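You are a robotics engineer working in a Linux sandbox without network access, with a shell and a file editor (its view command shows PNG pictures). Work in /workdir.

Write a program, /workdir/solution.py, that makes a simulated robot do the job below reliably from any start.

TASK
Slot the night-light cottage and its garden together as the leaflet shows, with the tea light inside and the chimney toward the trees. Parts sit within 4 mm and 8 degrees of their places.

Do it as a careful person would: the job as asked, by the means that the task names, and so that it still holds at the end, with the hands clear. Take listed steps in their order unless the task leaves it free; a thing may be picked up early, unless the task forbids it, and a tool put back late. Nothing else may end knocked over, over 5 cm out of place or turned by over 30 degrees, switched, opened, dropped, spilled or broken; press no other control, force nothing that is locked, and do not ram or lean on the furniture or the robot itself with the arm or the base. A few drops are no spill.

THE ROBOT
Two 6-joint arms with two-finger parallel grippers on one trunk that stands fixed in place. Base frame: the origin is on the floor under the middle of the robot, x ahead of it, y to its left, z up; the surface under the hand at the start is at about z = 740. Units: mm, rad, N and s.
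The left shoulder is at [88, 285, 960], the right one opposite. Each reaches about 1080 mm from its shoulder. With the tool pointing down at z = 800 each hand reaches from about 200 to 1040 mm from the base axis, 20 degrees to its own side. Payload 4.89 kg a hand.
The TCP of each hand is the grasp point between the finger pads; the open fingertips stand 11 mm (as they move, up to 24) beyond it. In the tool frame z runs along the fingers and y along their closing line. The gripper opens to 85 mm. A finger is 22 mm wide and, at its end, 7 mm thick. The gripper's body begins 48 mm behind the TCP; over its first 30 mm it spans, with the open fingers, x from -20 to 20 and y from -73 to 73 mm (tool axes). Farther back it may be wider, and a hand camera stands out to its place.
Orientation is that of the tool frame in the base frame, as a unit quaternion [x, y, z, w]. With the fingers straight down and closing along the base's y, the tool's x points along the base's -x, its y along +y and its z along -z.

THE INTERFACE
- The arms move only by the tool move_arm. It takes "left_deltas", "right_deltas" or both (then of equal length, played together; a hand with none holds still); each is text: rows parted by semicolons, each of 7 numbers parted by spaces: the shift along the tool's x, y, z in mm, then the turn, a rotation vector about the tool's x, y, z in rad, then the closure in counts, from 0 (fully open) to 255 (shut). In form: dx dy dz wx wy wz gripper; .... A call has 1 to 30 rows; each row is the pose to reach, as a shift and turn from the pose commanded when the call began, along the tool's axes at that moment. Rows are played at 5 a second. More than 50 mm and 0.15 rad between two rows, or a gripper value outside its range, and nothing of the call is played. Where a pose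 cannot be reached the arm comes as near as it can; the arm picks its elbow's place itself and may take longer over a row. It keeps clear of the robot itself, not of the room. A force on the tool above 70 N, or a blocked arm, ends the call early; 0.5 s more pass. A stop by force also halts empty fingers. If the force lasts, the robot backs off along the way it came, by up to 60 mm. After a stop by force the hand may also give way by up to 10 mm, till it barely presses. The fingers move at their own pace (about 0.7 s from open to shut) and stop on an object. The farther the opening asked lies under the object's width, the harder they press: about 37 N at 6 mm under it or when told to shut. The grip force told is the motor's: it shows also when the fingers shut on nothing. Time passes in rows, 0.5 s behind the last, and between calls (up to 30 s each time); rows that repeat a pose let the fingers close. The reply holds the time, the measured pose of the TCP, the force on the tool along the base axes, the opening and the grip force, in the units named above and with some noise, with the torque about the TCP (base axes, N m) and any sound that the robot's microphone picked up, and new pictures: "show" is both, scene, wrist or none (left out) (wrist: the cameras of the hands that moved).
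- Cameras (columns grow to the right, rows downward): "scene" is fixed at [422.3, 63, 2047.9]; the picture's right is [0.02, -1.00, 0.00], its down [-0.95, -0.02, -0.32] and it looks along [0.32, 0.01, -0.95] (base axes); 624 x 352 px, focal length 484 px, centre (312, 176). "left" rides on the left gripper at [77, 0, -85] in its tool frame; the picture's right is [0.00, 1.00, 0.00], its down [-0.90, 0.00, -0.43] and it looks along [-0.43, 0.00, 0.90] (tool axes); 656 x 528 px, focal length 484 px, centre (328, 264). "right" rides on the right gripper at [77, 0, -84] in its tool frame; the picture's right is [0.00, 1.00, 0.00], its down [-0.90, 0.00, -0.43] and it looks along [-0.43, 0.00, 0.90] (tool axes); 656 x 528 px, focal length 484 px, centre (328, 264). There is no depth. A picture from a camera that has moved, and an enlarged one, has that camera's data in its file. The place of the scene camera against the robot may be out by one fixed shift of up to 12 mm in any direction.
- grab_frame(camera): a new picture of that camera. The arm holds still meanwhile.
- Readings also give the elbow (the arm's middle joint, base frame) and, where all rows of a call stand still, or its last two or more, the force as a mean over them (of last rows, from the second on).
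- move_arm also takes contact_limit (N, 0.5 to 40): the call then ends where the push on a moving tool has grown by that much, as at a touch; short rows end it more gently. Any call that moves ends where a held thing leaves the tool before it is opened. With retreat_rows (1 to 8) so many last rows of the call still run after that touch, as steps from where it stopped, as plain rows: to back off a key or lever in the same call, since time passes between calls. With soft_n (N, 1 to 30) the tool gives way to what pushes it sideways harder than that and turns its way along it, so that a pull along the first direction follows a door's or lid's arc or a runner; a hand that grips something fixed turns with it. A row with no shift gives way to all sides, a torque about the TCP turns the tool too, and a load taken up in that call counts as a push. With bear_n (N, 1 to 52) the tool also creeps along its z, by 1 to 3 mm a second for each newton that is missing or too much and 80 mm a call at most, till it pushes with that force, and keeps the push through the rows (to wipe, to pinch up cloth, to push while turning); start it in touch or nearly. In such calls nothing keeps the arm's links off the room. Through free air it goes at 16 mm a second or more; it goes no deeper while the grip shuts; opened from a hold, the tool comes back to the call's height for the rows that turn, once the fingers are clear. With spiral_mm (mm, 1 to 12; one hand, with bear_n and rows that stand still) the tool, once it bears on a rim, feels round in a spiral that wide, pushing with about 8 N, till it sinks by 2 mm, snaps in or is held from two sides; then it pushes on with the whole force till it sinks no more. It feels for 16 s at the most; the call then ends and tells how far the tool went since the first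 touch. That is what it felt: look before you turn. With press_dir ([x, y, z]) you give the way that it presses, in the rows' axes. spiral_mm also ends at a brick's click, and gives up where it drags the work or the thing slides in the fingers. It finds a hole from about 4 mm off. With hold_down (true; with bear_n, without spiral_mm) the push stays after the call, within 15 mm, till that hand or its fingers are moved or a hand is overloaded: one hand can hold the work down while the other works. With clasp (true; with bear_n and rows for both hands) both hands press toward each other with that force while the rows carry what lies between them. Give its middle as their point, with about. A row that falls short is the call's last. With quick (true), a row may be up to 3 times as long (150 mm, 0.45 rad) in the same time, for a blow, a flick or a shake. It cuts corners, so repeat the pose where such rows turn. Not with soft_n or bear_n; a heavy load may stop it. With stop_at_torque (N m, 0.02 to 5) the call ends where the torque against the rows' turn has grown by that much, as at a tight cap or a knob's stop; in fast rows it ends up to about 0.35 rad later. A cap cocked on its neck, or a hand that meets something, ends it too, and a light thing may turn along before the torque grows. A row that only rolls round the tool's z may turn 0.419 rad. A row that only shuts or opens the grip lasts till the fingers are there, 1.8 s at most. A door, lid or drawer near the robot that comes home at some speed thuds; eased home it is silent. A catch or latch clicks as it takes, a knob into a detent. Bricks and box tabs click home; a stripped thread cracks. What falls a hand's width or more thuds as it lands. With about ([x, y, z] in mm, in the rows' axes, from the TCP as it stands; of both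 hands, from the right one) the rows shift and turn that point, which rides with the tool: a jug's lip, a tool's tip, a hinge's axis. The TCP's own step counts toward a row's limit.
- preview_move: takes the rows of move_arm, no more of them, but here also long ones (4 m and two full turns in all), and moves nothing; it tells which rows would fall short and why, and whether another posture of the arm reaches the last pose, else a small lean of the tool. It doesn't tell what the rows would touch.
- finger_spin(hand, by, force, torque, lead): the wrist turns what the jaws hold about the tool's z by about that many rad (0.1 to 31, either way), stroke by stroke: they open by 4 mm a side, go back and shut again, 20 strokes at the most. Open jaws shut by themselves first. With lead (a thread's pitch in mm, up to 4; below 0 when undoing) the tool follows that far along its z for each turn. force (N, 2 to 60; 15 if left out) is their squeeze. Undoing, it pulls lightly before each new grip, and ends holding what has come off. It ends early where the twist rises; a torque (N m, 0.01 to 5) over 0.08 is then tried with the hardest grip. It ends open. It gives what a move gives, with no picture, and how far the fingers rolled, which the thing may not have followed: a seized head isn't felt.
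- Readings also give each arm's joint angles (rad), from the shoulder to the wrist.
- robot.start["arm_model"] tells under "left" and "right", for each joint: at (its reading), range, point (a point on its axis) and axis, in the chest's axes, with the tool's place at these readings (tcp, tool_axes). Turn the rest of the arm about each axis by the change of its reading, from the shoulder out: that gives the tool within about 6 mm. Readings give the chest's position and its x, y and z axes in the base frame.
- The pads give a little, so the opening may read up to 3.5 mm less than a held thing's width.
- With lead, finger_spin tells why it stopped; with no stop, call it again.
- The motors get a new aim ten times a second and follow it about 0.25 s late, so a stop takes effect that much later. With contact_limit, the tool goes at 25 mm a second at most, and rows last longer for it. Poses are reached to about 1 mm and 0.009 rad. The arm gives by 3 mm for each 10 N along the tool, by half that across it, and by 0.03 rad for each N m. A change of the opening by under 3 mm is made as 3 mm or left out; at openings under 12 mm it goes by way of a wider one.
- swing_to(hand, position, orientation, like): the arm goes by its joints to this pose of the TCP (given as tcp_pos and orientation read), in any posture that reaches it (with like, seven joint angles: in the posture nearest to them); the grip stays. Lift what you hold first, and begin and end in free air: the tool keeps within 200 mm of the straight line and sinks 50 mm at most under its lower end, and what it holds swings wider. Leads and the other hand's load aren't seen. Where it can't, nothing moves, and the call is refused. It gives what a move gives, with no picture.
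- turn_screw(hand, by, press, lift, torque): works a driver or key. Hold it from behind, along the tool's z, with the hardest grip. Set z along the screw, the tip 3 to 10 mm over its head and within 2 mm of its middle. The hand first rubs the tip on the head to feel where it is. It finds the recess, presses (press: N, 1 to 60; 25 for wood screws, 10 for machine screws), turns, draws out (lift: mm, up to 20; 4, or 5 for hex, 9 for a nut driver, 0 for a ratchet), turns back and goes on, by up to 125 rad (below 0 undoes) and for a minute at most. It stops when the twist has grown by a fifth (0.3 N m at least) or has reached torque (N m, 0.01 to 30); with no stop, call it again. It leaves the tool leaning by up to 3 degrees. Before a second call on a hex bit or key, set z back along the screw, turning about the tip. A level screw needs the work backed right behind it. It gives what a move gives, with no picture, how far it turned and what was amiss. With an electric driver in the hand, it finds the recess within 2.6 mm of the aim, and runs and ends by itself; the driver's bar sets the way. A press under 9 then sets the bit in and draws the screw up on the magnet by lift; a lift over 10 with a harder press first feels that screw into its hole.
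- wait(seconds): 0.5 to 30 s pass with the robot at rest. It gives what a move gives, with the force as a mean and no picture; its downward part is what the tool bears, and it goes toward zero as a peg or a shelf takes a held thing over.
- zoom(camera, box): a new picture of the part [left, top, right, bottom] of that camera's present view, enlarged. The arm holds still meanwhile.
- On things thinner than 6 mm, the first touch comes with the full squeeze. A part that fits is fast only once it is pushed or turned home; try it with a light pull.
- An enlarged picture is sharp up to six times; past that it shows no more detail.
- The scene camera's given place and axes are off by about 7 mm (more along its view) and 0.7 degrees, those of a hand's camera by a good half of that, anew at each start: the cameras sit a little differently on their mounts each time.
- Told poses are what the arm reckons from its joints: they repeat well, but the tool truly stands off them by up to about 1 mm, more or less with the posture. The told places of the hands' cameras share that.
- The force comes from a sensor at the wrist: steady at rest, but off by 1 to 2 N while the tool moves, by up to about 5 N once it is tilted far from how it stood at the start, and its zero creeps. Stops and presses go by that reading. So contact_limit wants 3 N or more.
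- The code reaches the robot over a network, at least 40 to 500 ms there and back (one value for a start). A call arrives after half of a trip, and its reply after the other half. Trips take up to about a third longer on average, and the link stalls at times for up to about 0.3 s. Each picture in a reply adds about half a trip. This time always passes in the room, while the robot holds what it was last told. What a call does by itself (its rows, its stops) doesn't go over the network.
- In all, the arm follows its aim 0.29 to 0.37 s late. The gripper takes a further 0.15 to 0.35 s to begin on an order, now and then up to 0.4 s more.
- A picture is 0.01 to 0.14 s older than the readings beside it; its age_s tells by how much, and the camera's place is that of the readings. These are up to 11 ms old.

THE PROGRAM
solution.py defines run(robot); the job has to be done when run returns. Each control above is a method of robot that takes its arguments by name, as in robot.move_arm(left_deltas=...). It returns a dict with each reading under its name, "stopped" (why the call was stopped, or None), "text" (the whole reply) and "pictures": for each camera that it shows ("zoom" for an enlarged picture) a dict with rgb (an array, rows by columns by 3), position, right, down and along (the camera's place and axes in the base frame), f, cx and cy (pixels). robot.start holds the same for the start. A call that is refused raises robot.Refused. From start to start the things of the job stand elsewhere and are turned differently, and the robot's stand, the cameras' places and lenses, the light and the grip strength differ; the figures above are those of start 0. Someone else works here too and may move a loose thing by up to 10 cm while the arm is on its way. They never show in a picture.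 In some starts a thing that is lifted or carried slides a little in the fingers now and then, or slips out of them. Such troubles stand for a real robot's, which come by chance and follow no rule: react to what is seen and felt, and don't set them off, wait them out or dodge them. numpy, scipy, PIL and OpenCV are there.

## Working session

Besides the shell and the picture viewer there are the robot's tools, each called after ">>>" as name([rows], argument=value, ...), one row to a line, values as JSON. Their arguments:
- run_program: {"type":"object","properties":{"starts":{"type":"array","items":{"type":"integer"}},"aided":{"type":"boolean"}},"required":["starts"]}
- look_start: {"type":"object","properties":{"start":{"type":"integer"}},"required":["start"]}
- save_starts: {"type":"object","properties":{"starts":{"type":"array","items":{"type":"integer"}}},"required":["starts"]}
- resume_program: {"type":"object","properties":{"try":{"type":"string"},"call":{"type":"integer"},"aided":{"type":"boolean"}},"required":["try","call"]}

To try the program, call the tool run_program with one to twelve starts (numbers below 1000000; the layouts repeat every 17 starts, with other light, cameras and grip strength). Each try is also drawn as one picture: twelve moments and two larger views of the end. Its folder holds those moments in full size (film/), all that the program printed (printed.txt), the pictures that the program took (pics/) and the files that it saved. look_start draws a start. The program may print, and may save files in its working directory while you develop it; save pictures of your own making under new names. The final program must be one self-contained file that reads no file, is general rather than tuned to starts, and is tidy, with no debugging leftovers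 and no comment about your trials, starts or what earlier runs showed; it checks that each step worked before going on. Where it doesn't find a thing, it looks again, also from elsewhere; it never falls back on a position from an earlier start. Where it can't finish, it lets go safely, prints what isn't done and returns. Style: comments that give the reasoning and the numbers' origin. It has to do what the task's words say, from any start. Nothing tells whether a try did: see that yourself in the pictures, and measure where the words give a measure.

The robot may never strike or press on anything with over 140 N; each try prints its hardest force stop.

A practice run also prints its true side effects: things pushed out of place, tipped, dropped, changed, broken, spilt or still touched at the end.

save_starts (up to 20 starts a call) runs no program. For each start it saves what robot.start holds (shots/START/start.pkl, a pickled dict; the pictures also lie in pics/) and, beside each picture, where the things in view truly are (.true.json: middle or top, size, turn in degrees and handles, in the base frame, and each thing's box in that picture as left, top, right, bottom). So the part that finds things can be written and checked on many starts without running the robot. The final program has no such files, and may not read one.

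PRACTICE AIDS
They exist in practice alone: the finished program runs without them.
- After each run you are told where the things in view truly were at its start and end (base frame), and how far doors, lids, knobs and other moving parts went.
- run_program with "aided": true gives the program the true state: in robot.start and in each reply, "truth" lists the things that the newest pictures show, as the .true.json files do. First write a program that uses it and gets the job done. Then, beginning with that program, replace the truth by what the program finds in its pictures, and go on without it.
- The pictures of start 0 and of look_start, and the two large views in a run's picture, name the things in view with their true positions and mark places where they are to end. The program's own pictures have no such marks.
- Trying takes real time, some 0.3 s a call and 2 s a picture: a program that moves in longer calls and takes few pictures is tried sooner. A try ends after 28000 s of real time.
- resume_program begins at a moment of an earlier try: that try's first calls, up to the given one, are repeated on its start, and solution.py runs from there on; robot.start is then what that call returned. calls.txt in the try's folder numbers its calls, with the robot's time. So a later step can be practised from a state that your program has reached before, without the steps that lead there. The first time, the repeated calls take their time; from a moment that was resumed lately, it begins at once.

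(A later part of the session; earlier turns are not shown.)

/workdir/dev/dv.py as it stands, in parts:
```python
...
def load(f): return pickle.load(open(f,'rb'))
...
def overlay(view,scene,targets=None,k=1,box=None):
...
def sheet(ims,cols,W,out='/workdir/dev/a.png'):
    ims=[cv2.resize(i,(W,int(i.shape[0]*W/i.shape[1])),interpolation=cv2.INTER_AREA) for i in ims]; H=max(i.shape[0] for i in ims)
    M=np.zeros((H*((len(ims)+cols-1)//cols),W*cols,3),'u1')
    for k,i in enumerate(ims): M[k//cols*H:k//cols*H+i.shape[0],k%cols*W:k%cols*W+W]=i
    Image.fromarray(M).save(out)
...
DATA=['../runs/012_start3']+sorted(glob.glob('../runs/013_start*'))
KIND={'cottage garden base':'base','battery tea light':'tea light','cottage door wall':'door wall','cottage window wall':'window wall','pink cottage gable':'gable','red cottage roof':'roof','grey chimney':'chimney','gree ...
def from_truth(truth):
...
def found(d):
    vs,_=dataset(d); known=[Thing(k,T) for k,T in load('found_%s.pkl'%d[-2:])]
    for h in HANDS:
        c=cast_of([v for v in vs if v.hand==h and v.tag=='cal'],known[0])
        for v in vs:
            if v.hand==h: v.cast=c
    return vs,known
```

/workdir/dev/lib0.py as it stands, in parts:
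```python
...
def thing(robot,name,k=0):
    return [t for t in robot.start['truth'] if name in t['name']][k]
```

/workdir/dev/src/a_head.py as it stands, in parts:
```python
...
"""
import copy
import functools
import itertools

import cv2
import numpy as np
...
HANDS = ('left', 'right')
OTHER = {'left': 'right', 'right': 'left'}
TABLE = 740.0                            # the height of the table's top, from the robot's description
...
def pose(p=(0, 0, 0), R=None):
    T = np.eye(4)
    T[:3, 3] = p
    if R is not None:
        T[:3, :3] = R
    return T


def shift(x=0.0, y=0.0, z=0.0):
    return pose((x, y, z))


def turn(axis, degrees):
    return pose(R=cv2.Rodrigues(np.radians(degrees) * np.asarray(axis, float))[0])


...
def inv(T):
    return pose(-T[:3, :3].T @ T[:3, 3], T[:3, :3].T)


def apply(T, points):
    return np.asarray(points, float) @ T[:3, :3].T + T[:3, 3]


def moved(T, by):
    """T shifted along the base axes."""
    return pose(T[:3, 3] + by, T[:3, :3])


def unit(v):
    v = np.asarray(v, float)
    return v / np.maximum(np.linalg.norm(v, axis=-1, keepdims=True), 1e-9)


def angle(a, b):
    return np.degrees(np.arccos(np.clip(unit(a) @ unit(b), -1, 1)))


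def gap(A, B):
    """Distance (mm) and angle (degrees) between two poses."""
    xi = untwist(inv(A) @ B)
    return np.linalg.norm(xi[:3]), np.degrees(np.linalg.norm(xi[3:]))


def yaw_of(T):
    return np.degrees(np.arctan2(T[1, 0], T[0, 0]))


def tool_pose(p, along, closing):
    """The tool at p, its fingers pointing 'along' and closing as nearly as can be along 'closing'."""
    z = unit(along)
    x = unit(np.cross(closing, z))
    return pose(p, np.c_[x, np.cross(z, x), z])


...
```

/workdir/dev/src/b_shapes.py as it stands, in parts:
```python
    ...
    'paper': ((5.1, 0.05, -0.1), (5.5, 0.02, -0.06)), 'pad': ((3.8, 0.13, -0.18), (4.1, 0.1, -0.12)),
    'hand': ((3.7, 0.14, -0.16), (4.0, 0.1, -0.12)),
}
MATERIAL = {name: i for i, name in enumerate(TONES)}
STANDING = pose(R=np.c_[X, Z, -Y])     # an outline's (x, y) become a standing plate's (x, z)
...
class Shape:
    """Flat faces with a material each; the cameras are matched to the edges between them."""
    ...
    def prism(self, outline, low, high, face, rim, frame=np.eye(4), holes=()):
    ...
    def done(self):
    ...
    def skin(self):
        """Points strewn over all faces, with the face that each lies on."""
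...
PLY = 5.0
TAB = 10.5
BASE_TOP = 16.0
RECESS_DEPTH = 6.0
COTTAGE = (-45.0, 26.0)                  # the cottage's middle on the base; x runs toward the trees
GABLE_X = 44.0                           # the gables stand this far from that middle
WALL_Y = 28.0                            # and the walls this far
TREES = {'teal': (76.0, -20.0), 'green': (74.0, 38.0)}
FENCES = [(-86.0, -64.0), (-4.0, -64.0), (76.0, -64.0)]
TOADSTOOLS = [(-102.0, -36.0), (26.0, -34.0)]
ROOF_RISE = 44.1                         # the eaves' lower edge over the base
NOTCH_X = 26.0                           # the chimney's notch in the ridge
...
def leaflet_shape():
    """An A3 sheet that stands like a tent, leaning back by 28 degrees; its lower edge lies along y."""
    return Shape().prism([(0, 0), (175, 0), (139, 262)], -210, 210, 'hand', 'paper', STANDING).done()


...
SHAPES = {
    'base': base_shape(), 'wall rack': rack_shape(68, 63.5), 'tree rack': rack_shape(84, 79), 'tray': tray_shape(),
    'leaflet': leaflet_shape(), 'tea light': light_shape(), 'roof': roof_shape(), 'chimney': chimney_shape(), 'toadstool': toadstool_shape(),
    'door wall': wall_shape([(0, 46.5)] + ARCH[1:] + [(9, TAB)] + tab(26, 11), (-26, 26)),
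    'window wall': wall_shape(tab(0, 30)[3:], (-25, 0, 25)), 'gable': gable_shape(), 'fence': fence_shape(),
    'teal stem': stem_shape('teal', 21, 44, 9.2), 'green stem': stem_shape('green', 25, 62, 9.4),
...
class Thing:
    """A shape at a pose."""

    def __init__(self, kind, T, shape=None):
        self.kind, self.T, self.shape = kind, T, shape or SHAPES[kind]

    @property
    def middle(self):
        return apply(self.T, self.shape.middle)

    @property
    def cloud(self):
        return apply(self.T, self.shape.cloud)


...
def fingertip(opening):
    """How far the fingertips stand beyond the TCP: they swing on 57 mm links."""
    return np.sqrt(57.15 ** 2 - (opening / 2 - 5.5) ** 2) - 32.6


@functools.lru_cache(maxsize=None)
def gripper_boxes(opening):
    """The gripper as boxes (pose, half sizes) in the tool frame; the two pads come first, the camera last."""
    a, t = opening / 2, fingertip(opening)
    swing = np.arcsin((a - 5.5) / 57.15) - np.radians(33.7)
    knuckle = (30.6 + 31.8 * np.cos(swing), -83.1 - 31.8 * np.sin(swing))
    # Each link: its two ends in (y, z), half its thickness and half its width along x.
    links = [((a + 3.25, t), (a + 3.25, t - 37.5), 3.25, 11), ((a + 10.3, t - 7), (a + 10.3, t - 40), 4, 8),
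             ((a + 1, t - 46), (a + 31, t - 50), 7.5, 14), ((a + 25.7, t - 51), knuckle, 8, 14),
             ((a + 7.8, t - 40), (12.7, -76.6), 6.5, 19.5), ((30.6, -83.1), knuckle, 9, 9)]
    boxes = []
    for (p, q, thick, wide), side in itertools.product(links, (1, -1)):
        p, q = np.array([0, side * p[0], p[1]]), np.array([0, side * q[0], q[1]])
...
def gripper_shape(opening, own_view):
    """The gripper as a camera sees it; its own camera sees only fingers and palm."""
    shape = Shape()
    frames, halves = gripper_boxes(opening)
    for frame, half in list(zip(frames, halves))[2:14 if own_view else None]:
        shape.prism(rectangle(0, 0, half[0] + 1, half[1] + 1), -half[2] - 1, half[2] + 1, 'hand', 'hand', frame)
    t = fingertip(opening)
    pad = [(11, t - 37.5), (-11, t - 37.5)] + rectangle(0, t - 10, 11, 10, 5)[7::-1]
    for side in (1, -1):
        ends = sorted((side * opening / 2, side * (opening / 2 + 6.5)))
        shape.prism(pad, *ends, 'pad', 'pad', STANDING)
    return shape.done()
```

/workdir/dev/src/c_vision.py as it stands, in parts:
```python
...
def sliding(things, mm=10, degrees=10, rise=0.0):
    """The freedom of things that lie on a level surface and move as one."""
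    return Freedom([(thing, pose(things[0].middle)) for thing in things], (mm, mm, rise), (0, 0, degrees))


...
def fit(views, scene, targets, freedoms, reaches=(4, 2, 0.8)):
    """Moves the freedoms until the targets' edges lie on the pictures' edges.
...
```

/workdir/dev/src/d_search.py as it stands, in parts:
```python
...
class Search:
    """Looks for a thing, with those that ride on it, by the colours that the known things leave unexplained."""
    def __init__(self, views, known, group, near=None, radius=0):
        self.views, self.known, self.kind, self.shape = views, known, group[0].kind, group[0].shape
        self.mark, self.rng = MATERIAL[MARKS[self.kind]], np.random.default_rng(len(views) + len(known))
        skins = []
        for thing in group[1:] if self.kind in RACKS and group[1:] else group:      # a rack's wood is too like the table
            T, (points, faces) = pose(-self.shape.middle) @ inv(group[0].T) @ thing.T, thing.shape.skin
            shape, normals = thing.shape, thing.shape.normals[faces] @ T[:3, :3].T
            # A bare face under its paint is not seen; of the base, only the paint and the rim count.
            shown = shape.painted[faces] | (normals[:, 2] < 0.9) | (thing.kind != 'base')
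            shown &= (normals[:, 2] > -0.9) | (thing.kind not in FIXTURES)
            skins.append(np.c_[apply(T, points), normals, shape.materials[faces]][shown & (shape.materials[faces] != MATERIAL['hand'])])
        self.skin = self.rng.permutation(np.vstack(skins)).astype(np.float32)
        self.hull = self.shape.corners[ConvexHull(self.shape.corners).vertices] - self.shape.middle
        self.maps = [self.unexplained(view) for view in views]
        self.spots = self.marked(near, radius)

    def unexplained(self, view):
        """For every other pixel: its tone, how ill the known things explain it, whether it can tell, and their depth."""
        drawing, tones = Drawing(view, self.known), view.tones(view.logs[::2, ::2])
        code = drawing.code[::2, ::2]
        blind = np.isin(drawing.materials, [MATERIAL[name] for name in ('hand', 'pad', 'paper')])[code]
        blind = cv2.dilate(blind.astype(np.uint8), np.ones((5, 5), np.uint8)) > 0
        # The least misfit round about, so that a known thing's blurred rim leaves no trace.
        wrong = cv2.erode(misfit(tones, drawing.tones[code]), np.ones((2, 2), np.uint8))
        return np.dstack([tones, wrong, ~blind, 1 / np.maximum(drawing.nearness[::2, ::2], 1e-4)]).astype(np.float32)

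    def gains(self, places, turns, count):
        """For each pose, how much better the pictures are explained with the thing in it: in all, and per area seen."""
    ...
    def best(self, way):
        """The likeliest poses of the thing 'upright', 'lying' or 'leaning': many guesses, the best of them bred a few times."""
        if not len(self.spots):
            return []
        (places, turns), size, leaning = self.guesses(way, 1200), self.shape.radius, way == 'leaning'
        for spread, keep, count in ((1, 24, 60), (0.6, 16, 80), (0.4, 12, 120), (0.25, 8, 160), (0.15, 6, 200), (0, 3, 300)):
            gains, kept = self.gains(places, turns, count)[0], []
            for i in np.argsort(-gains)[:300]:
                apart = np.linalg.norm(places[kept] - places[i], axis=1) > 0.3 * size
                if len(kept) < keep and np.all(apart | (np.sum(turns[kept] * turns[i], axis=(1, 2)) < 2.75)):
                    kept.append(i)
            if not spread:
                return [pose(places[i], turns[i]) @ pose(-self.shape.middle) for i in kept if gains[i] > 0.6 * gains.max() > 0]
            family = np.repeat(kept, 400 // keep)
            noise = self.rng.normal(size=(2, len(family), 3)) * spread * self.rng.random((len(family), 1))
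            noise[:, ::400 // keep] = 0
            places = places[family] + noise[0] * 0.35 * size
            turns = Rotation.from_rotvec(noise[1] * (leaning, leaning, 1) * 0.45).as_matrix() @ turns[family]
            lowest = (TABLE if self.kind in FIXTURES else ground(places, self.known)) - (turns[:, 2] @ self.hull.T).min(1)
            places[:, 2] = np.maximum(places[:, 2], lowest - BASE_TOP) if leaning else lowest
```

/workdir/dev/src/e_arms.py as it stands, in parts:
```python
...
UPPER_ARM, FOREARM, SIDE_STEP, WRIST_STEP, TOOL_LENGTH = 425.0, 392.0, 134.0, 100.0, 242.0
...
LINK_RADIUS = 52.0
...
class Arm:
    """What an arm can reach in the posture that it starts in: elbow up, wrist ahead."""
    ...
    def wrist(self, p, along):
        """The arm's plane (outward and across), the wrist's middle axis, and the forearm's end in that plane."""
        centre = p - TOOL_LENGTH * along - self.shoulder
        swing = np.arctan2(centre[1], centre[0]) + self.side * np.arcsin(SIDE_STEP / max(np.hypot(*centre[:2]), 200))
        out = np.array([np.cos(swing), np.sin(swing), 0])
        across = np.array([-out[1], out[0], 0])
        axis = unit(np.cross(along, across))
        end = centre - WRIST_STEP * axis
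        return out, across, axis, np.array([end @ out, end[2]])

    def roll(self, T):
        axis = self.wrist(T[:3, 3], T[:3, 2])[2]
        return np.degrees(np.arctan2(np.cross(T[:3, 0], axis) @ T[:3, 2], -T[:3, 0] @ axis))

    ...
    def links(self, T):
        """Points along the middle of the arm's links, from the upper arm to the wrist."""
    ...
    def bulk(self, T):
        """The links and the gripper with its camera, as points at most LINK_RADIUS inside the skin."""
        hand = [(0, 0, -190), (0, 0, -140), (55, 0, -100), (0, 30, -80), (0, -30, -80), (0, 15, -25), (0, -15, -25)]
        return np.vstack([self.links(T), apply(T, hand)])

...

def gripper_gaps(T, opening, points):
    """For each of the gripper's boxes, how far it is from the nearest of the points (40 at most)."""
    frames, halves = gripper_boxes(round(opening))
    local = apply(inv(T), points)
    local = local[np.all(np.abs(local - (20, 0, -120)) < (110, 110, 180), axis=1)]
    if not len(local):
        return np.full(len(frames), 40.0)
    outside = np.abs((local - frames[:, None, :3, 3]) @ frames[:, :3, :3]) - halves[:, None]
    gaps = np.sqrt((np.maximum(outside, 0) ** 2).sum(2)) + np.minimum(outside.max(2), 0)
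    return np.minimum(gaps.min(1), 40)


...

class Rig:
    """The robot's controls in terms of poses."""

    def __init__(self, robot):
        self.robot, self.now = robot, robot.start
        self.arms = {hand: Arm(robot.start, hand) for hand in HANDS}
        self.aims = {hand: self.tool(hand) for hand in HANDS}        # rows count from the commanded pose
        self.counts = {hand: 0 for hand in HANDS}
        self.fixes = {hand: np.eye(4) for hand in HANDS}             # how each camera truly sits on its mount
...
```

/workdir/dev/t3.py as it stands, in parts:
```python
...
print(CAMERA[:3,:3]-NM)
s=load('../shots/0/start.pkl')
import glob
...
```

```bash
cd /workdir/dev; python3 - <<'EOF'
f='src/b_shapes.py'; s=open(f).read()
s=s.replace("""    return Shape().prism([(0, 0), (175, 0), (139, 262)], -210, 210, 'hand', 'paper', STANDING).done()""",
"""    shape = Shape().prism([(0, 0), (175, 0), (139, 262)], -210, 210, 'other', 'other', STANDING)
    shape.materials[2] = MATERIAL['paper']
    return shape.done()""").replace("'hand': ((3.7","'other': ((3.7").replace("'hand', 'hand', frame","'other', 'other', frame")
open(f,'w').write(s)
for f in ('src/c_vision.py','src/d_search.py'):
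    s=open(f).read().replace("MATERIAL['hand']","MATERIAL['other']").replace("('hand', 'pad', 'paper')","('other', 'pad', 'paper')")
    s=s.replace("gains, kept = self.gains(places, turns, count)[0], []","gains, kept = self.gains(places, turns, int(count * np.clip(size / 70, 1, 4)))[0], []")
    open(f,'w').write(s)
EOF
python3 - <<'EOF'
from dv import *
ims=[]
for d in DATA:
    vs,known=found(d); L=known[1]; V=[v for v in vs if v.tag=='survey']; t0=time.time()
    S=Search(V,known[:1],[L]); o=''
    for T in S.best('upright')[:2]:
        L.T=T; s=fit(V,known[:2],[L],[sliding([L],20,10)],(25,12,6,3,1.5)); o+=str((np.round(gap(T,L.T)),np.round(s[0],2),L.T[:2,3].round(),round(yaw_of(L.T)))).replace('array','')
    print(d[-2:],o,round(time.time()-t0,1))
    if d[-2:] in('19','22'): ims+=[overlay(V[i],known,[L]) for i in (1,2,5)]
sheet(ims,3,500)
EOF
```

```text
t3 (([11.,  0.]), ([   0.73, 1028.94]), ([1076.,  -49.]), 8)(([8., 1.]), ([  0.52, 898.25]), ([1095., -184.]), 8) 1.3
17 (([7., 1.]), ([   0.8 , 2605.34]), ([1040.,  179.]), 6)(([12.,  1.]), ([   0.21, 1905.55]), ([1128.,  183.]), 14) 1.7
18 (([0., 1.]), ([   0.89, 2762.22]), ([1061.,  143.]), 8)(([8., 2.]), ([   0.19, 1852.97]), ([1153.,  145.]), 16) 1.6
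19 (([5., 1.]), ([   0.65, 2886.53]), ([1074.,   13.]), 8)(([3., 2.]), ([   0.16, 2071.35]), ([1129.,  -76.]), 22) 1.6
21 (([3., 0.]), ([   0.68, 2911.65]), ([1074.,  -43.]), 11)(([12.,  1.]), ([   0.19, 2021.38]), ([1151.,  -22.]), 39) 1.6
22 (([2., 0.]), ([   0.77, 2894.99]), ([1018.,    9.]), 4)(([16.,  4.]), ([   0.23, 2658.67]), ([1042.,  -76.]), 11) 1.7
23 (([4., 0.]), ([   0.76, 3181.37]), ([1050.,   63.]), 8)(([5., 0.]), ([   0.68, 2694.12]), ([1061.,  -23.]), 7) 1.7
24 (([3., 0.]), ([   0.84, 2840.31]), ([1057.,   56.]), -10)(([5., 0.]), ([   0.18, 1783.19]), ([1140.,   31.]), -2) 1.6
25 (([1., 1.]), ([   0.93, 2978.66]), ([1058.,  -29.]), 2)(([12.,  5.]), ([   0.18, 2216.55]), ([1140.,  -16.]), 12) 1.6
```

```bash
cd /workdir/dev; python3 - <<'EOF'
from dv import *
ims=[]
for d in (DATA[2],DATA[3],DATA[6]):
    vs,known=found(d); L=known[1]; V=[v for v in vs if v.tag=='survey']; t0=time.time()
    S=Search(V,known[:1],[L]); L.T=S.best('upright')[0]; s=fit(V,known[:2],[L],[sliding([L],20,10)],(25,12,6,3,1.5))
    ims+=[overlay(V[i],known,[L]) for i in (1,2,5,6)]
sheet(ims,4,420)
EOF
```

```text
(no output)
```

View /workdir/dev/a.png

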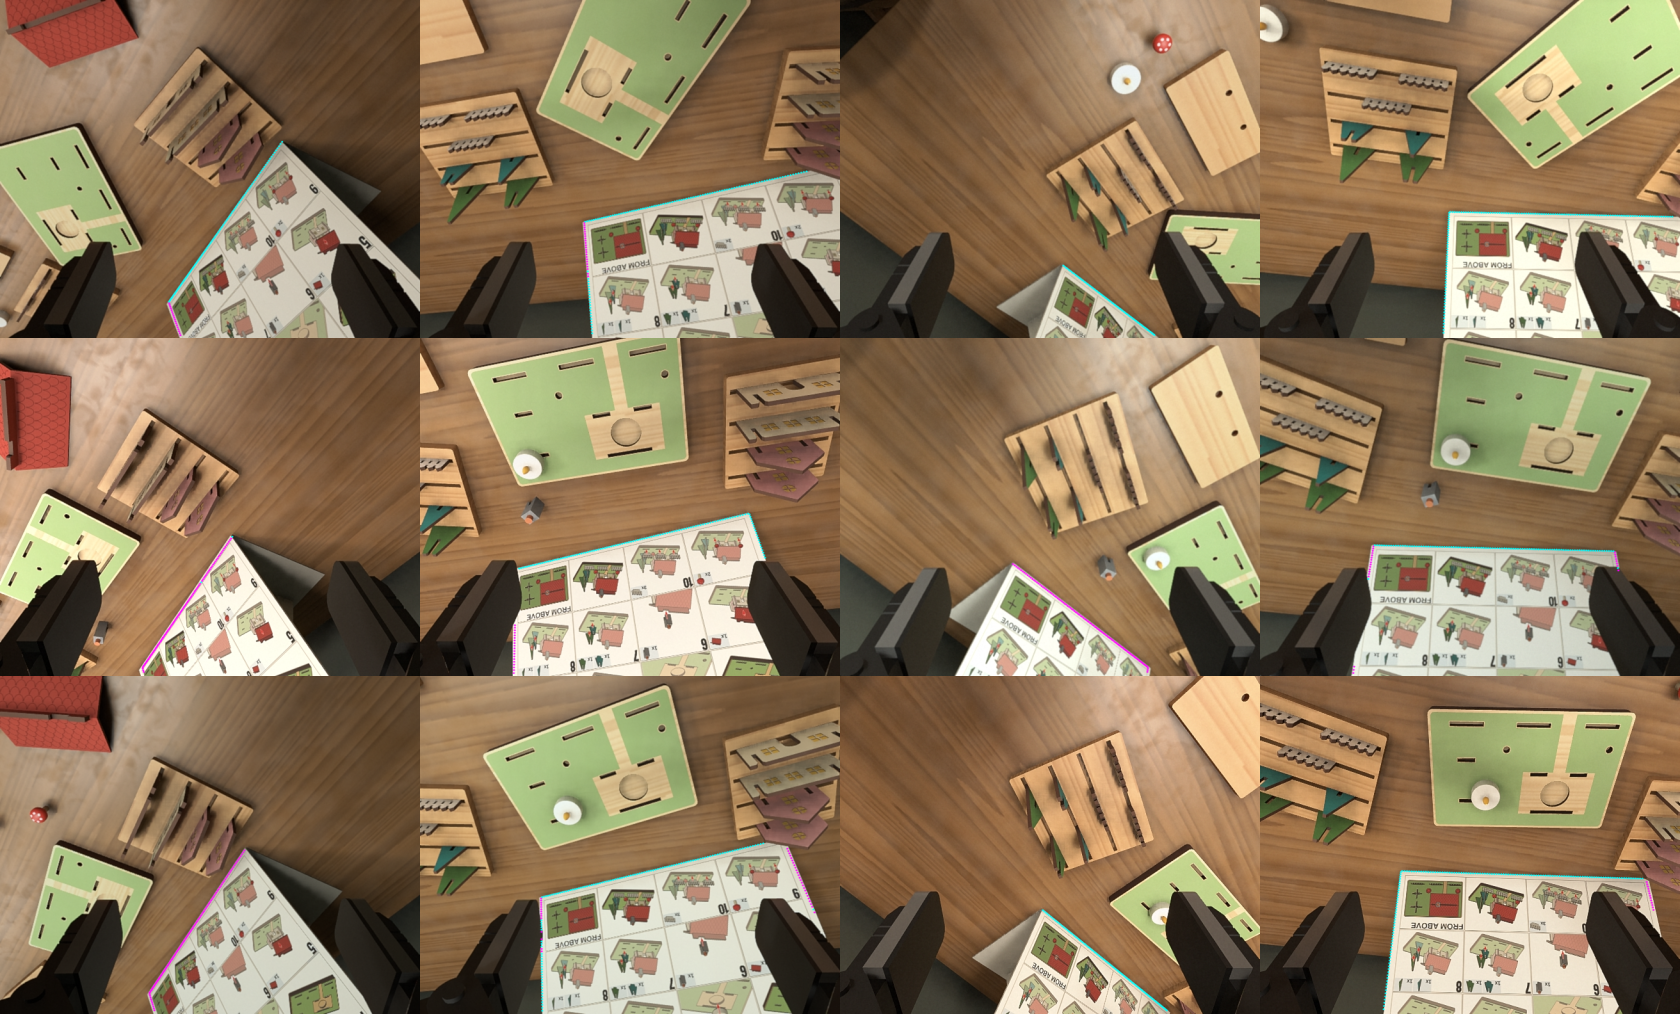

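```bash
cd /workdir/dev; python3 - <<'EOF'
f='src/b_shapes.py'; s=open(f).read()
s=s.replace('''    """A shape at a pose."""

    def __init__(self, kind, T, shape=None):
        self.kind, self.T, self.shape = kind, T, shape or SHAPES[kind]
''','''    """A shape at a pose. It is 'slotted' in or 'resting' on the board 'on' (None: the table), 'leaning' or 'lost'."""

    def __init__(self, kind, T, shape=None, state='resting', on=None):
        self.kind, self.T, self.shape, self.state, self.on = kind, T, shape or SHAPES[kind], state, on
''')
s+='''

@functools.lru_cache(maxsize=None)
def gripper_cloud(opening):
    """Points on the gripper's skin, in the tool frame."""
    points = []
    for frame, half in zip(*gripper_boxes(opening)):
        spacing = 4 if half.min() < 10 else 10
        grid = np.array(list(itertools.product(*[np.linspace(-h, h, int(2 * h / spacing) + 2) for h in half])))
        points.append(apply(frame, grid[np.any(np.abs(grid) == half, axis=1)]))
    return np.vstack(points)
'''
open(f,'w').write(s)

f='src/e_arms.py'; s=open(f).read()
a=s.index("def gripper_gaps("); b=s.index("class Rig:")
s=s[:a]+'''class Room:
    """How much room there is among some points, and over the table unless that is left out. More than 30 mm reads 30."""

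    def __init__(self, clouds, floor=TABLE):
        self.points, self.floor = np.vstack(list(clouds) + [np.full((1, 3), 1e5)]), floor
        self.points = self.points[self.points[:, 2] > floor + 2]
        self.tree = cKDTree(self.points)

    def gripper(self, T, opening, enough=30.0):
        """The room of the pads, and that of the rest of the gripper."""
        frames, halves = gripper_boxes(round(opening))
        frames, spans = T @ frames, np.linalg.norm(halves, axis=1)
        gaps = np.minimum(frames[:, 2, 3] - np.sum(np.abs(frames[:, 2, :3]) * halves, axis=1) - self.floor, enough)
        for k, near in enumerate(self.tree.query_ball_point(frames[:, :3, 3], spans + enough, return_sorted=False)):
            if near:
                outside = np.abs((self.points[near] - frames[k, :3, 3]) @ frames[k, :3, :3]) - halves[k]
                gaps[k] = min(gaps[k], np.min(np.linalg.norm(np.maximum(outside, 0), axis=1) + np.minimum(outside.max(1), 0)))
        return gaps[:2].min(), gaps[2:].min()

    def balls(self, centres, radius=0.0):
        nearest = self.tree.query(centres, distance_upper_bound=radius + 30)[0].min()
        return min(nearest - radius, centres[:, 2].min() - self.floor - radius, 30.0)


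'''+s[b:]
s=s.replace('''        swing = np.arctan2(centre[1], centre[0]) + self.side * np.arcsin(SIDE_STEP / max(np.hypot(*centre[:2]), 200))
        out = np.array([np.cos(swing), np.sin(swing), 0])
        across = np.array([-out[1], out[0], 0])
        axis = unit(np.cross(along, across))
        end = centre - WRIST_STEP * axis
        return out, across, axis, np.array([end @ out, end[2]])
''','''        swing = math.atan2(centre[1], centre[0]) + self.side * math.asin(SIDE_STEP / max(math.hypot(*centre[:2]), 200))
        out = np.array([math.cos(swing), math.sin(swing), 0])
        axis = (along @ out) * Z - along[2] * out
        axis /= max(math.hypot(*axis), 1e-9)
        end = centre - WRIST_STEP * axis
        return out, np.array([-out[1], out[0], 0]), axis, np.array([end @ out, end[2]])
''').replace("return np.degrees(np.arctan2(np.cross(T[:3, 0], axis) @ T[:3, 2], -T[:3, 0] @ axis))","return math.degrees(math.atan2(T[:3, 1] @ axis, -T[:3, 0] @ axis))")
open(f,'w').write(s)
f='src/a_head.py'; s=open(f).read()
s=s.replace("import copy\n","").replace("import itertools\n","import itertools\nimport math\n")
open(f,'w').write(s)
EOF
cat > src/f_grips.py <<'EOF'

# ---------------------------------------------------------------- grips and places

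ROUND = ('tea light', 'toadstool')
# Where a plate is pinched by its faces near the top, as (x, z); the first is over its middle.
TOPS = {'door wall': [(0, 57), (22, 57), (-22, 57)], 'window wall': [(0, 57), (22, 57), (-22, 57)],
        'gable': [(0, 66), (18, 53), (-18, 53)], 'fence': [(0, 27), (10.5, 27), (-10.5, 27), (20, 27), (-20, 27)],
        'teal stem': [(0, 44)], 'green stem': [(0, 61)], 'teal crown': [(0, 54)], 'green crown': [(0, 73)]}
# A plate that lies flat is taken between two edges: the spot (x, z), the closing line and the width there.
EDGES = {'door wall': [(26, 33.25, Z, 66.5), (-26, 33.25, Z, 66.5)],
         'window wall': [(22, 33.25, Z, 66.5), (-22, 33.25, Z, 66.5)],
         'gable': [(0, 32, X, 80), (0, 14, X, 80)], 'fence': [(0, 18, X, 60), (10.5, 18.25, Z, 36.5), (-10.5, 18.25, Z, 36.5)],
         'teal stem': [(0, 12, X, 42), (0, 27.25, Z, 54.5)], 'green stem': [(0, 12, X, 50), (0, 36.25, Z, 72.5)],
         'teal crown': [(0, 3, X, 42), (0, 35, Z, 70)], 'green crown': [(0, 3, X, 50)]}


class Grip:
    """The tool's pose G in a part's frame, with the part's width there. 'cost' ranks grips; a degree of tilt costs about 1."""

    def __init__(self, G, width, cost=0.0, fine=True):
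        self.G, self.width, self.cost, self.fine = G, width, cost, fine      # only a fine grip can fit the part in
        self.opening = min(width + 11, 85)


def pinches(kind):
    """Ways to pinch a part: spot, closing line, width, way in, {fingertips' depth past the spot: cost}, whether fine."""
    if kind == 'tea light':
        return [((0, 0, 10), Y, 38, -Z, {1: 0, 6: 5}, True)]
    if kind == 'toadstool':
        return [((0, 0, 24.5), Y, 22, -Z, {6: 0, 3: 8}, True), ((0, 0, 7), Y, 8, Z, {3: 30}, False)]
    if kind == 'chimney':
        return [((0, 0, z), closing, width, -Z, {7: cost, 3: cost + 8}, z > 20) for closing, width in ((Y, 20), (X, 18))
                for z, cost in ((27, 0), (31, 6), (11, 6))] + [((0, 0, 22), Z, 44, X, {5: 30}, False)]
    if kind == 'roof':
        ways = [((x, 0, 54), Y, PLY, -Z, {7: abs(x), 4: 10 + abs(x)}, True) for x in (0, -12)]
        for side in (1, -1):
            slope = turn(X, -40 * side)[:3, :3]
            ways.append(((0, 39 * side, 9.4), slope @ Z, PLY, -side * slope @ Y, {8: 20}, False))
            ways += [((53 * end, 30 * side, 17), slope @ Z, PLY, -end * X, {7: 30}, False) for end in (1, -1)]
        return ways
    ways = [((x, 0, z), Y, PLY, -Z, {9: 0.4 * abs(x), 5: 10 + 0.4 * abs(x)}, True) for x, z in TOPS[kind]]
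    shape = SHAPES[kind]
    for inward in (X, -X, Z):
        points = shape.skin[0] * (1, 0, 1)
        rim = points[np.argmin(points @ inward + 0.15 * np.linalg.norm(points - shape.middle, axis=1))]
        ways.append((rim + 7 * inward, Y, PLY, inward, {7: 20}, False))
    # The fingertips stop half a millimetre short of the top that the plate lies on.
    return ways + [((x, 0, z), closing, width, Y, {2: 20 + 8 * k, 6: 15 + 8 * k}, False)
                   for k, (x, z, closing, width) in enumerate(EDGES[kind])]


@functools.lru_cache(maxsize=None)
def grips_of(kind):
    """All pinches, from every 15 degrees round the closing line, that don't run the gripper into the part itself."""
    grips, part = [], Room([SHAPES[kind].cloud], floor=-1e4)
    for spot, closing, width, inward, depths, fine in pinches(kind):
        for tilt, (depth, cost) in itertools.product(range(-180, 180, 15), depths.items()):
            if kind in TOPS and abs(tilt) > (75 if width == PLY else 15):
                continue
            for sense in (1,) if kind in ROUND else (1, -1):
                G = tool_pose(spot, inward, sense * closing) @ turn(Y, tilt) @ shift(z=depth - fingertip(width))
                grip = Grip(G, width, cost, fine)
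                if min(part.gripper(G, width + 2, 4) + part.gripper(G @ shift(z=-20), grip.opening, 4)) > 0.4:
                    grips.append(grip)
    return grips


def alike(kind):
    """The turns that leave a part the same."""
    return [turn(Z, a) for a in range(0, 360, 15 if kind in ROUND else 360 if kind == 'roof' else 180)]


class Place:
    """Where a part belongs on the base. It first meets what takes it 'depth' mm above there."""

    def __init__(self, kind, T, depth, needs=(), name=None):
        self.kind, self.T, self.depth, self.needs, self.name = kind, T, depth, needs, name or kind


def leaflet_steps():
    """The places in the leaflet's order."""
    cottage, across = shift(*COTTAGE, BASE_TOP), turn(Z, 90)
    light = Place('tea light', cottage @ shift(z=-RECESS_DEPTH), RECESS_DEPTH)
    walls = [Place(kind, cottage @ shift(0, y, -TAB), TAB) for kind, y in (('door wall', -WALL_Y), ('window wall', WALL_Y))]
    gables = [Place('gable', cottage @ shift(x) @ across, 56, walls, name)
              for x, name in ((-GABLE_X, 'outer gable'), (GABLE_X, 'inner gable'))]
    # The ribs under the roof drop 13 mm between the gables' tips; the notch in the ridge is toward the trees.
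    roof = Place('roof', cottage @ shift(z=ROOF_RISE), 13, gables + [light])
    chimney = Place('chimney', roof.T @ shift(NOTCH_X, 0, 39.7), 21.3, [roof])
    stems = [Place(colour + ' stem', shift(*spot, BASE_TOP - TAB), TAB) for colour, spot in TREES.items()]
    crowns = [Place(colour + ' crown', shift(*spot, BASE_TOP) @ across, SHAPES[stem.kind].high[2] - TAB, [stem])
              for stem, (colour, spot) in zip(stems, TREES.items())]
    garden = [Place(kind, shift(*spot, BASE_TOP - TAB), TAB, name='%s %d' % (kind, k + 1))
              for kind, spots in (('toadstool', TOADSTOOLS), ('fence', FENCES)) for k, spot in enumerate(spots)]
    return [light] + walls + gables + [roof, chimney] + stems + crowns + garden


HOVER = 12.0         # a part waits this far over its first touch while it is measured
APPROACH = 42.0      # the fingers come and go along their own axis over this length


class Planner:
    """Chooses hands and grips for one part, by reach, by room, and by how upright the tool can stay."""

    def __init__(self, arms, things, part):
        self.arms, self.part = arms, part
        self.room = Room(thing.cloud for thing in things if thing is not part)

    def strain(self, hand, T, tilt_cost):
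        arm, tilt = self.arms[hand], math.degrees(math.acos(min(1.0, max(-1.0, -T[2, 2]))))
        spare = arm.spare(T) if tilt < 72 else -1
        if spare < 0:
            return np.inf
        return tilt_cost * tilt + 0.4 * max(0, 30 - spare) + 0.05 * abs(arm.roll(T)) + 0.08 * max(0, -arm.side * T[1, 3])

    def crowding(self, hand, grip, T, rise):
        """The cost of having little room at T, on the fingers' way to it, and on the part's way up from it."""
        arm, worst = self.arms[hand], 0.0
        stages = [(T @ shift(z=-back), grip.opening) for back in (0, APPROACH / 2, APPROACH)]
        for stage, opening in stages + [(moved(T, up * Z), grip.width) for up in np.linspace(0, rise, int(rise / 20) + 2)]:
            if arm.spare(stage) < 0:
                return np.inf
            pads, rest = self.room.gripper(stage, opening, 8)
            if pads < 0.2 or rest < 1.5 or self.room.balls(arm.links(stage)[-9:], LINK_RADIUS) < 8:
                return np.inf
            worst = max(worst, 6 * (4 - pads), 8 * (7 - rest))
        return worst

    def options(self, hands, grips, poses, tilt_cost, rise):
        """For each hand and grip: a lower bound of its cost, and a function for its true cost and the part's best pose."""
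        def best(hand, grip, ranked):
            found = np.inf, None
            for strain, k in ranked:
                if strain < found[0]:
                    found = min(found, (strain + self.crowding(hand, grip, poses[k] @ grip.G, rise), poses[k]), key=lambda e: e[0])
            return found
        table = {}
        for hand, grip in itertools.product(hands, grips):
            ranked = sorted((self.strain(hand, T @ grip.G, tilt_cost), k) for k, T in enumerate(poses))
            if ranked[0][0] < np.inf:
                table[hand, grip] = ranked[0][0], functools.lru_cache(functools.partial(best, hand, grip, ranked))
        return table

    def takes(self, hands=HANDS):
        poses = [self.part.T @ same for same in alike(self.part.kind)]
        return self.options(hands, grips_of(self.part.kind), poses, 0.5, TAB + 5)

    def puts(self, target, depth, hands=HANDS, grips=None):
        grips = grips or [grip for grip in grips_of(self.part.kind) if grip.fine]
        grips = [grip for grip in grips if angle(target[:3, :3] @ grip.G[:3, 2], -Z) < 55]
        return self.options(hands, grips, [target @ same for same in alike(self.part.kind)], 1.0, depth + HOVER)

    @staticmethod
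    def ranked(*tables, most=1):
        """The cheapest hands and grips that all tables allow, as (cost, hand, grip, the part's pose by each table)."""
        keys = [key for key in tables[0] if all(key in table for table in tables)]
        found = []
        for bound, key in sorted(((key[1].cost + sum(table[key][0] for table in tables), key) for key in keys), key=lambda e: e[0]):
            if len(found) >= most and bound >= found[most - 1][0]:
                break
            if all(table[key][1]()[0] < np.inf for table in tables):
                costs, poses = zip(*[table[key][1]() for table in tables])
                found = sorted(found + [(key[1].cost + sum(costs), *key, *poses)], key=lambda e: e[0])
        return found[:most]

    def meeting(self, hand, first, second):
        """A pose of the part in the air at which 'hand' holds it by the first grip and the other hand by the second."""
        a, b, side = first[:3, 2], second[:3, 2], self.arms[hand].side
        if not 40 < angle(a, b) < 140:
            return np.inf, None
        # Both tools lean alike from their own sides, then the pair is turned and tipped until both arms are at ease.
        level, best = inv(tool_pose(self.part.shape.middle, -(a + b), side * (b - a))), (np.inf, None)
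        for yaw, ahead, aside in itertools.product((0, 25, -25, 50, -50), (0, -20, 15), (0, 20, -20)):
            T = shift(660, 0, TABLE + 190) @ turn(Y, ahead) @ turn(X, aside) @ turn(Z, yaw) @ level
            stages = [(hand, T @ first), (OTHER[hand], T @ second)]
            cost = sum(self.strain(who, tool, 0.1) + self.strain(who, tool @ shift(z=-80), 0.1) for who, tool in stages) / 2
            if (cost < best[0] and all(min(self.room.gripper(tool, 85)) > 20 for _, tool in stages)
                    and between_arms(self.arms, dict(stages)) > 15):
                best = cost, T
        return best

    def handovers(self, takes, puts):
        """The cheapest way to pass the part on: (cost, the take, the put, the second grip's pose, the meeting)."""
        best, pairs = (np.inf,), [(take, put) for take in takes for put in puts if take[1] != put[1]]
        clouds = {take[2]: Room([apply(take[2].G, gripper_cloud(round(o))) for o in (take[2].width, take[2].opening)], -1e4)
                  for take in takes}
        for take, put in sorted(pairs, key=lambda pair: pair[0][0] + pair[1][0]):
            if take[0] + put[0] + 15 >= best[0]:
                break
            for same in alike(self.part.kind)[::3 if self.part.kind in ROUND else 1]:
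                second, room = same @ put[2].G, clouds[take[2]]
                least = min(room.gripper(second, put[2].opening, 10))
                if least > 3 and min(room.gripper(second @ shift(z=-25), put[2].opening, 4)
                                     + room.gripper(take[2].G @ shift(z=25) @ inv(take[2].G) @ second, put[2].width, 4)) > 2:
                    cost, T = self.meeting(take[1], take[2].G, second)
                    best = min(best, (take[0] + put[0] + cost + 6 * (10 - least), take, put, second, T), key=lambda e: e[0])
        return best


def between_arms(arms, tools):
    """The room between each arm's links and the whole of the other arm."""
    return min(np.linalg.norm(arms[hand].links(tools[hand])[:, None] - arms[OTHER[hand]].bulk(tools[OTHER[hand]]), axis=2).min()
               for hand in HANDS) - 2 * LINK_RADIUS
EOF
cat > t10.py <<'EOF'
from dv import *
st=load('../shots/0/start.pkl'); arms={h:Arm(st,h) for h in HANDS}
t0=time.time(); print({k:len(grips_of(k)) for k in MARKS if k not in FIXTURES},time.time()-t0)
for d in DATA:
    things=[Thing(k,T) for k,T in load('found_%s.pkl'%d[-2:])]; base=things[0]; used=[]; o=d[-2:]; t0=time.time()
    T0=base.T.copy(); base.T=base.T.copy()
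    for pl in leaflet_steps():
        part=[t for t in things if t.kind==pl.kind and t not in used][0]; used.append(part)
        P=Planner(arms,things,part); tk=P.takes(); pt=P.puts(base.T@pl.T,pl.depth); r=P.ranked(tk,pt)
        if r: o+=' %s:%s%d'%(pl.kind[:2]+pl.kind[-1],r[0][1][0],r[0][0])
        else:
            a=P.ranked(tk,most=30); b=P.ranked(pt,most=30); h=P.handovers(a,b); o+=' %s:[%d,%d,%.0f]'%(pl.kind,len(a),len(b),h[0])
        part.T=base.T@pl.T
    print(o,'%.0fs'%(time.time()-t0))
EOF
python3 t10.py
```

```text
{'roof': 240, 'tea light': 48, 'chimney': 624, 'toadstool': 63, 'door wall': 214, 'window wall': 214, 'gable': 222, 'fence': 322, 'teal stem': 134, 'teal crown': 134, 'green stem': 134, 'green crown': 122} 1.4887044429779053
t3 tet:r45 dol:l60 window wall:[30,30,80] gae:l27 gae:l57 roof:[30,16,inf] chimney:[6,30,121] tem:r76 grm:r38 ten:r15 grn:r44 tol:l35 tol:r31 fee:r51 fee:r33 fee:r37 6s
17 tet:l6 dol:l7 wil:l7 gae:l4 gae:l7 rof:l8 chimney:[24,30,inf] tem:r75 grm:r39 ten:r14 grn:r38 tol:l41 tol:r41 fee:r52 fee:r39 fee:r39 9s
18 tet:r8 dol:l5 wil:l5 gae:l39 gable:[0,30,inf] rof:l3 chy:l4 tem:r87 grm:r91 ten:r50 grn:r80 toadstool:[30,0,inf] tol:l97 fee:l112 fence:[30,30,inf] fee:r97 12s
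19 tet:r44 dol:l8 wil:l23 gae:l5 gae:l36 rof:l10 chy:r34 tem:r76 grm:r37 ten:r17 grn:r25 tol:l37 tol:r33 fee:r43 fee:r34 fee:r37 2s
21 tet:l6 dol:l5 wil:l14 gae:l30 gae:l36 rof:l12 chy:r5 tem:r75 green stem:[0,30,inf] ten:r46 green crown:[0,30,inf] tol:l86 tol:r37 fee:r97 fee:r39 fee:r41 2s
22 tet:l49 dol:l7 wil:l8 gae:l5 gae:l16 rof:l3 chy:r26 tem:r75 grm:r8 ten:r15 grn:r15 tol:l35 tol:r63 fee:r40 fee:r33 fee:r37 2s
23 tet:r44 dol:l7 wil:l31 gae:l5 gae:l36 rof:l23 chy:r96 tem:r75 grm:r60 ten:r17 grn:r37 tol:l35 tol:l48 fee:r43 fee:r34 fee:r37 2s
24 tet:l49 dol:l36 wil:l86 gae:l27 gae:l53 rof:l60 chy:r63 tem:r75 grm:r83 ten:r19 grn:r39 tol:l34 tol:r38 fee:r55 fee:r34 fee:r38 2s
25 tea light:[30,6,36] dol:l4 wil:l4 gae:l7 gae:l30 rof:l5 chy:r13 teal stem:[20,24,inf] green stem:[16,12,inf] ten:r40 grn:r50 tol:r32 tol:r40 fee:r35 fee:r31 fee:r36 4s
```

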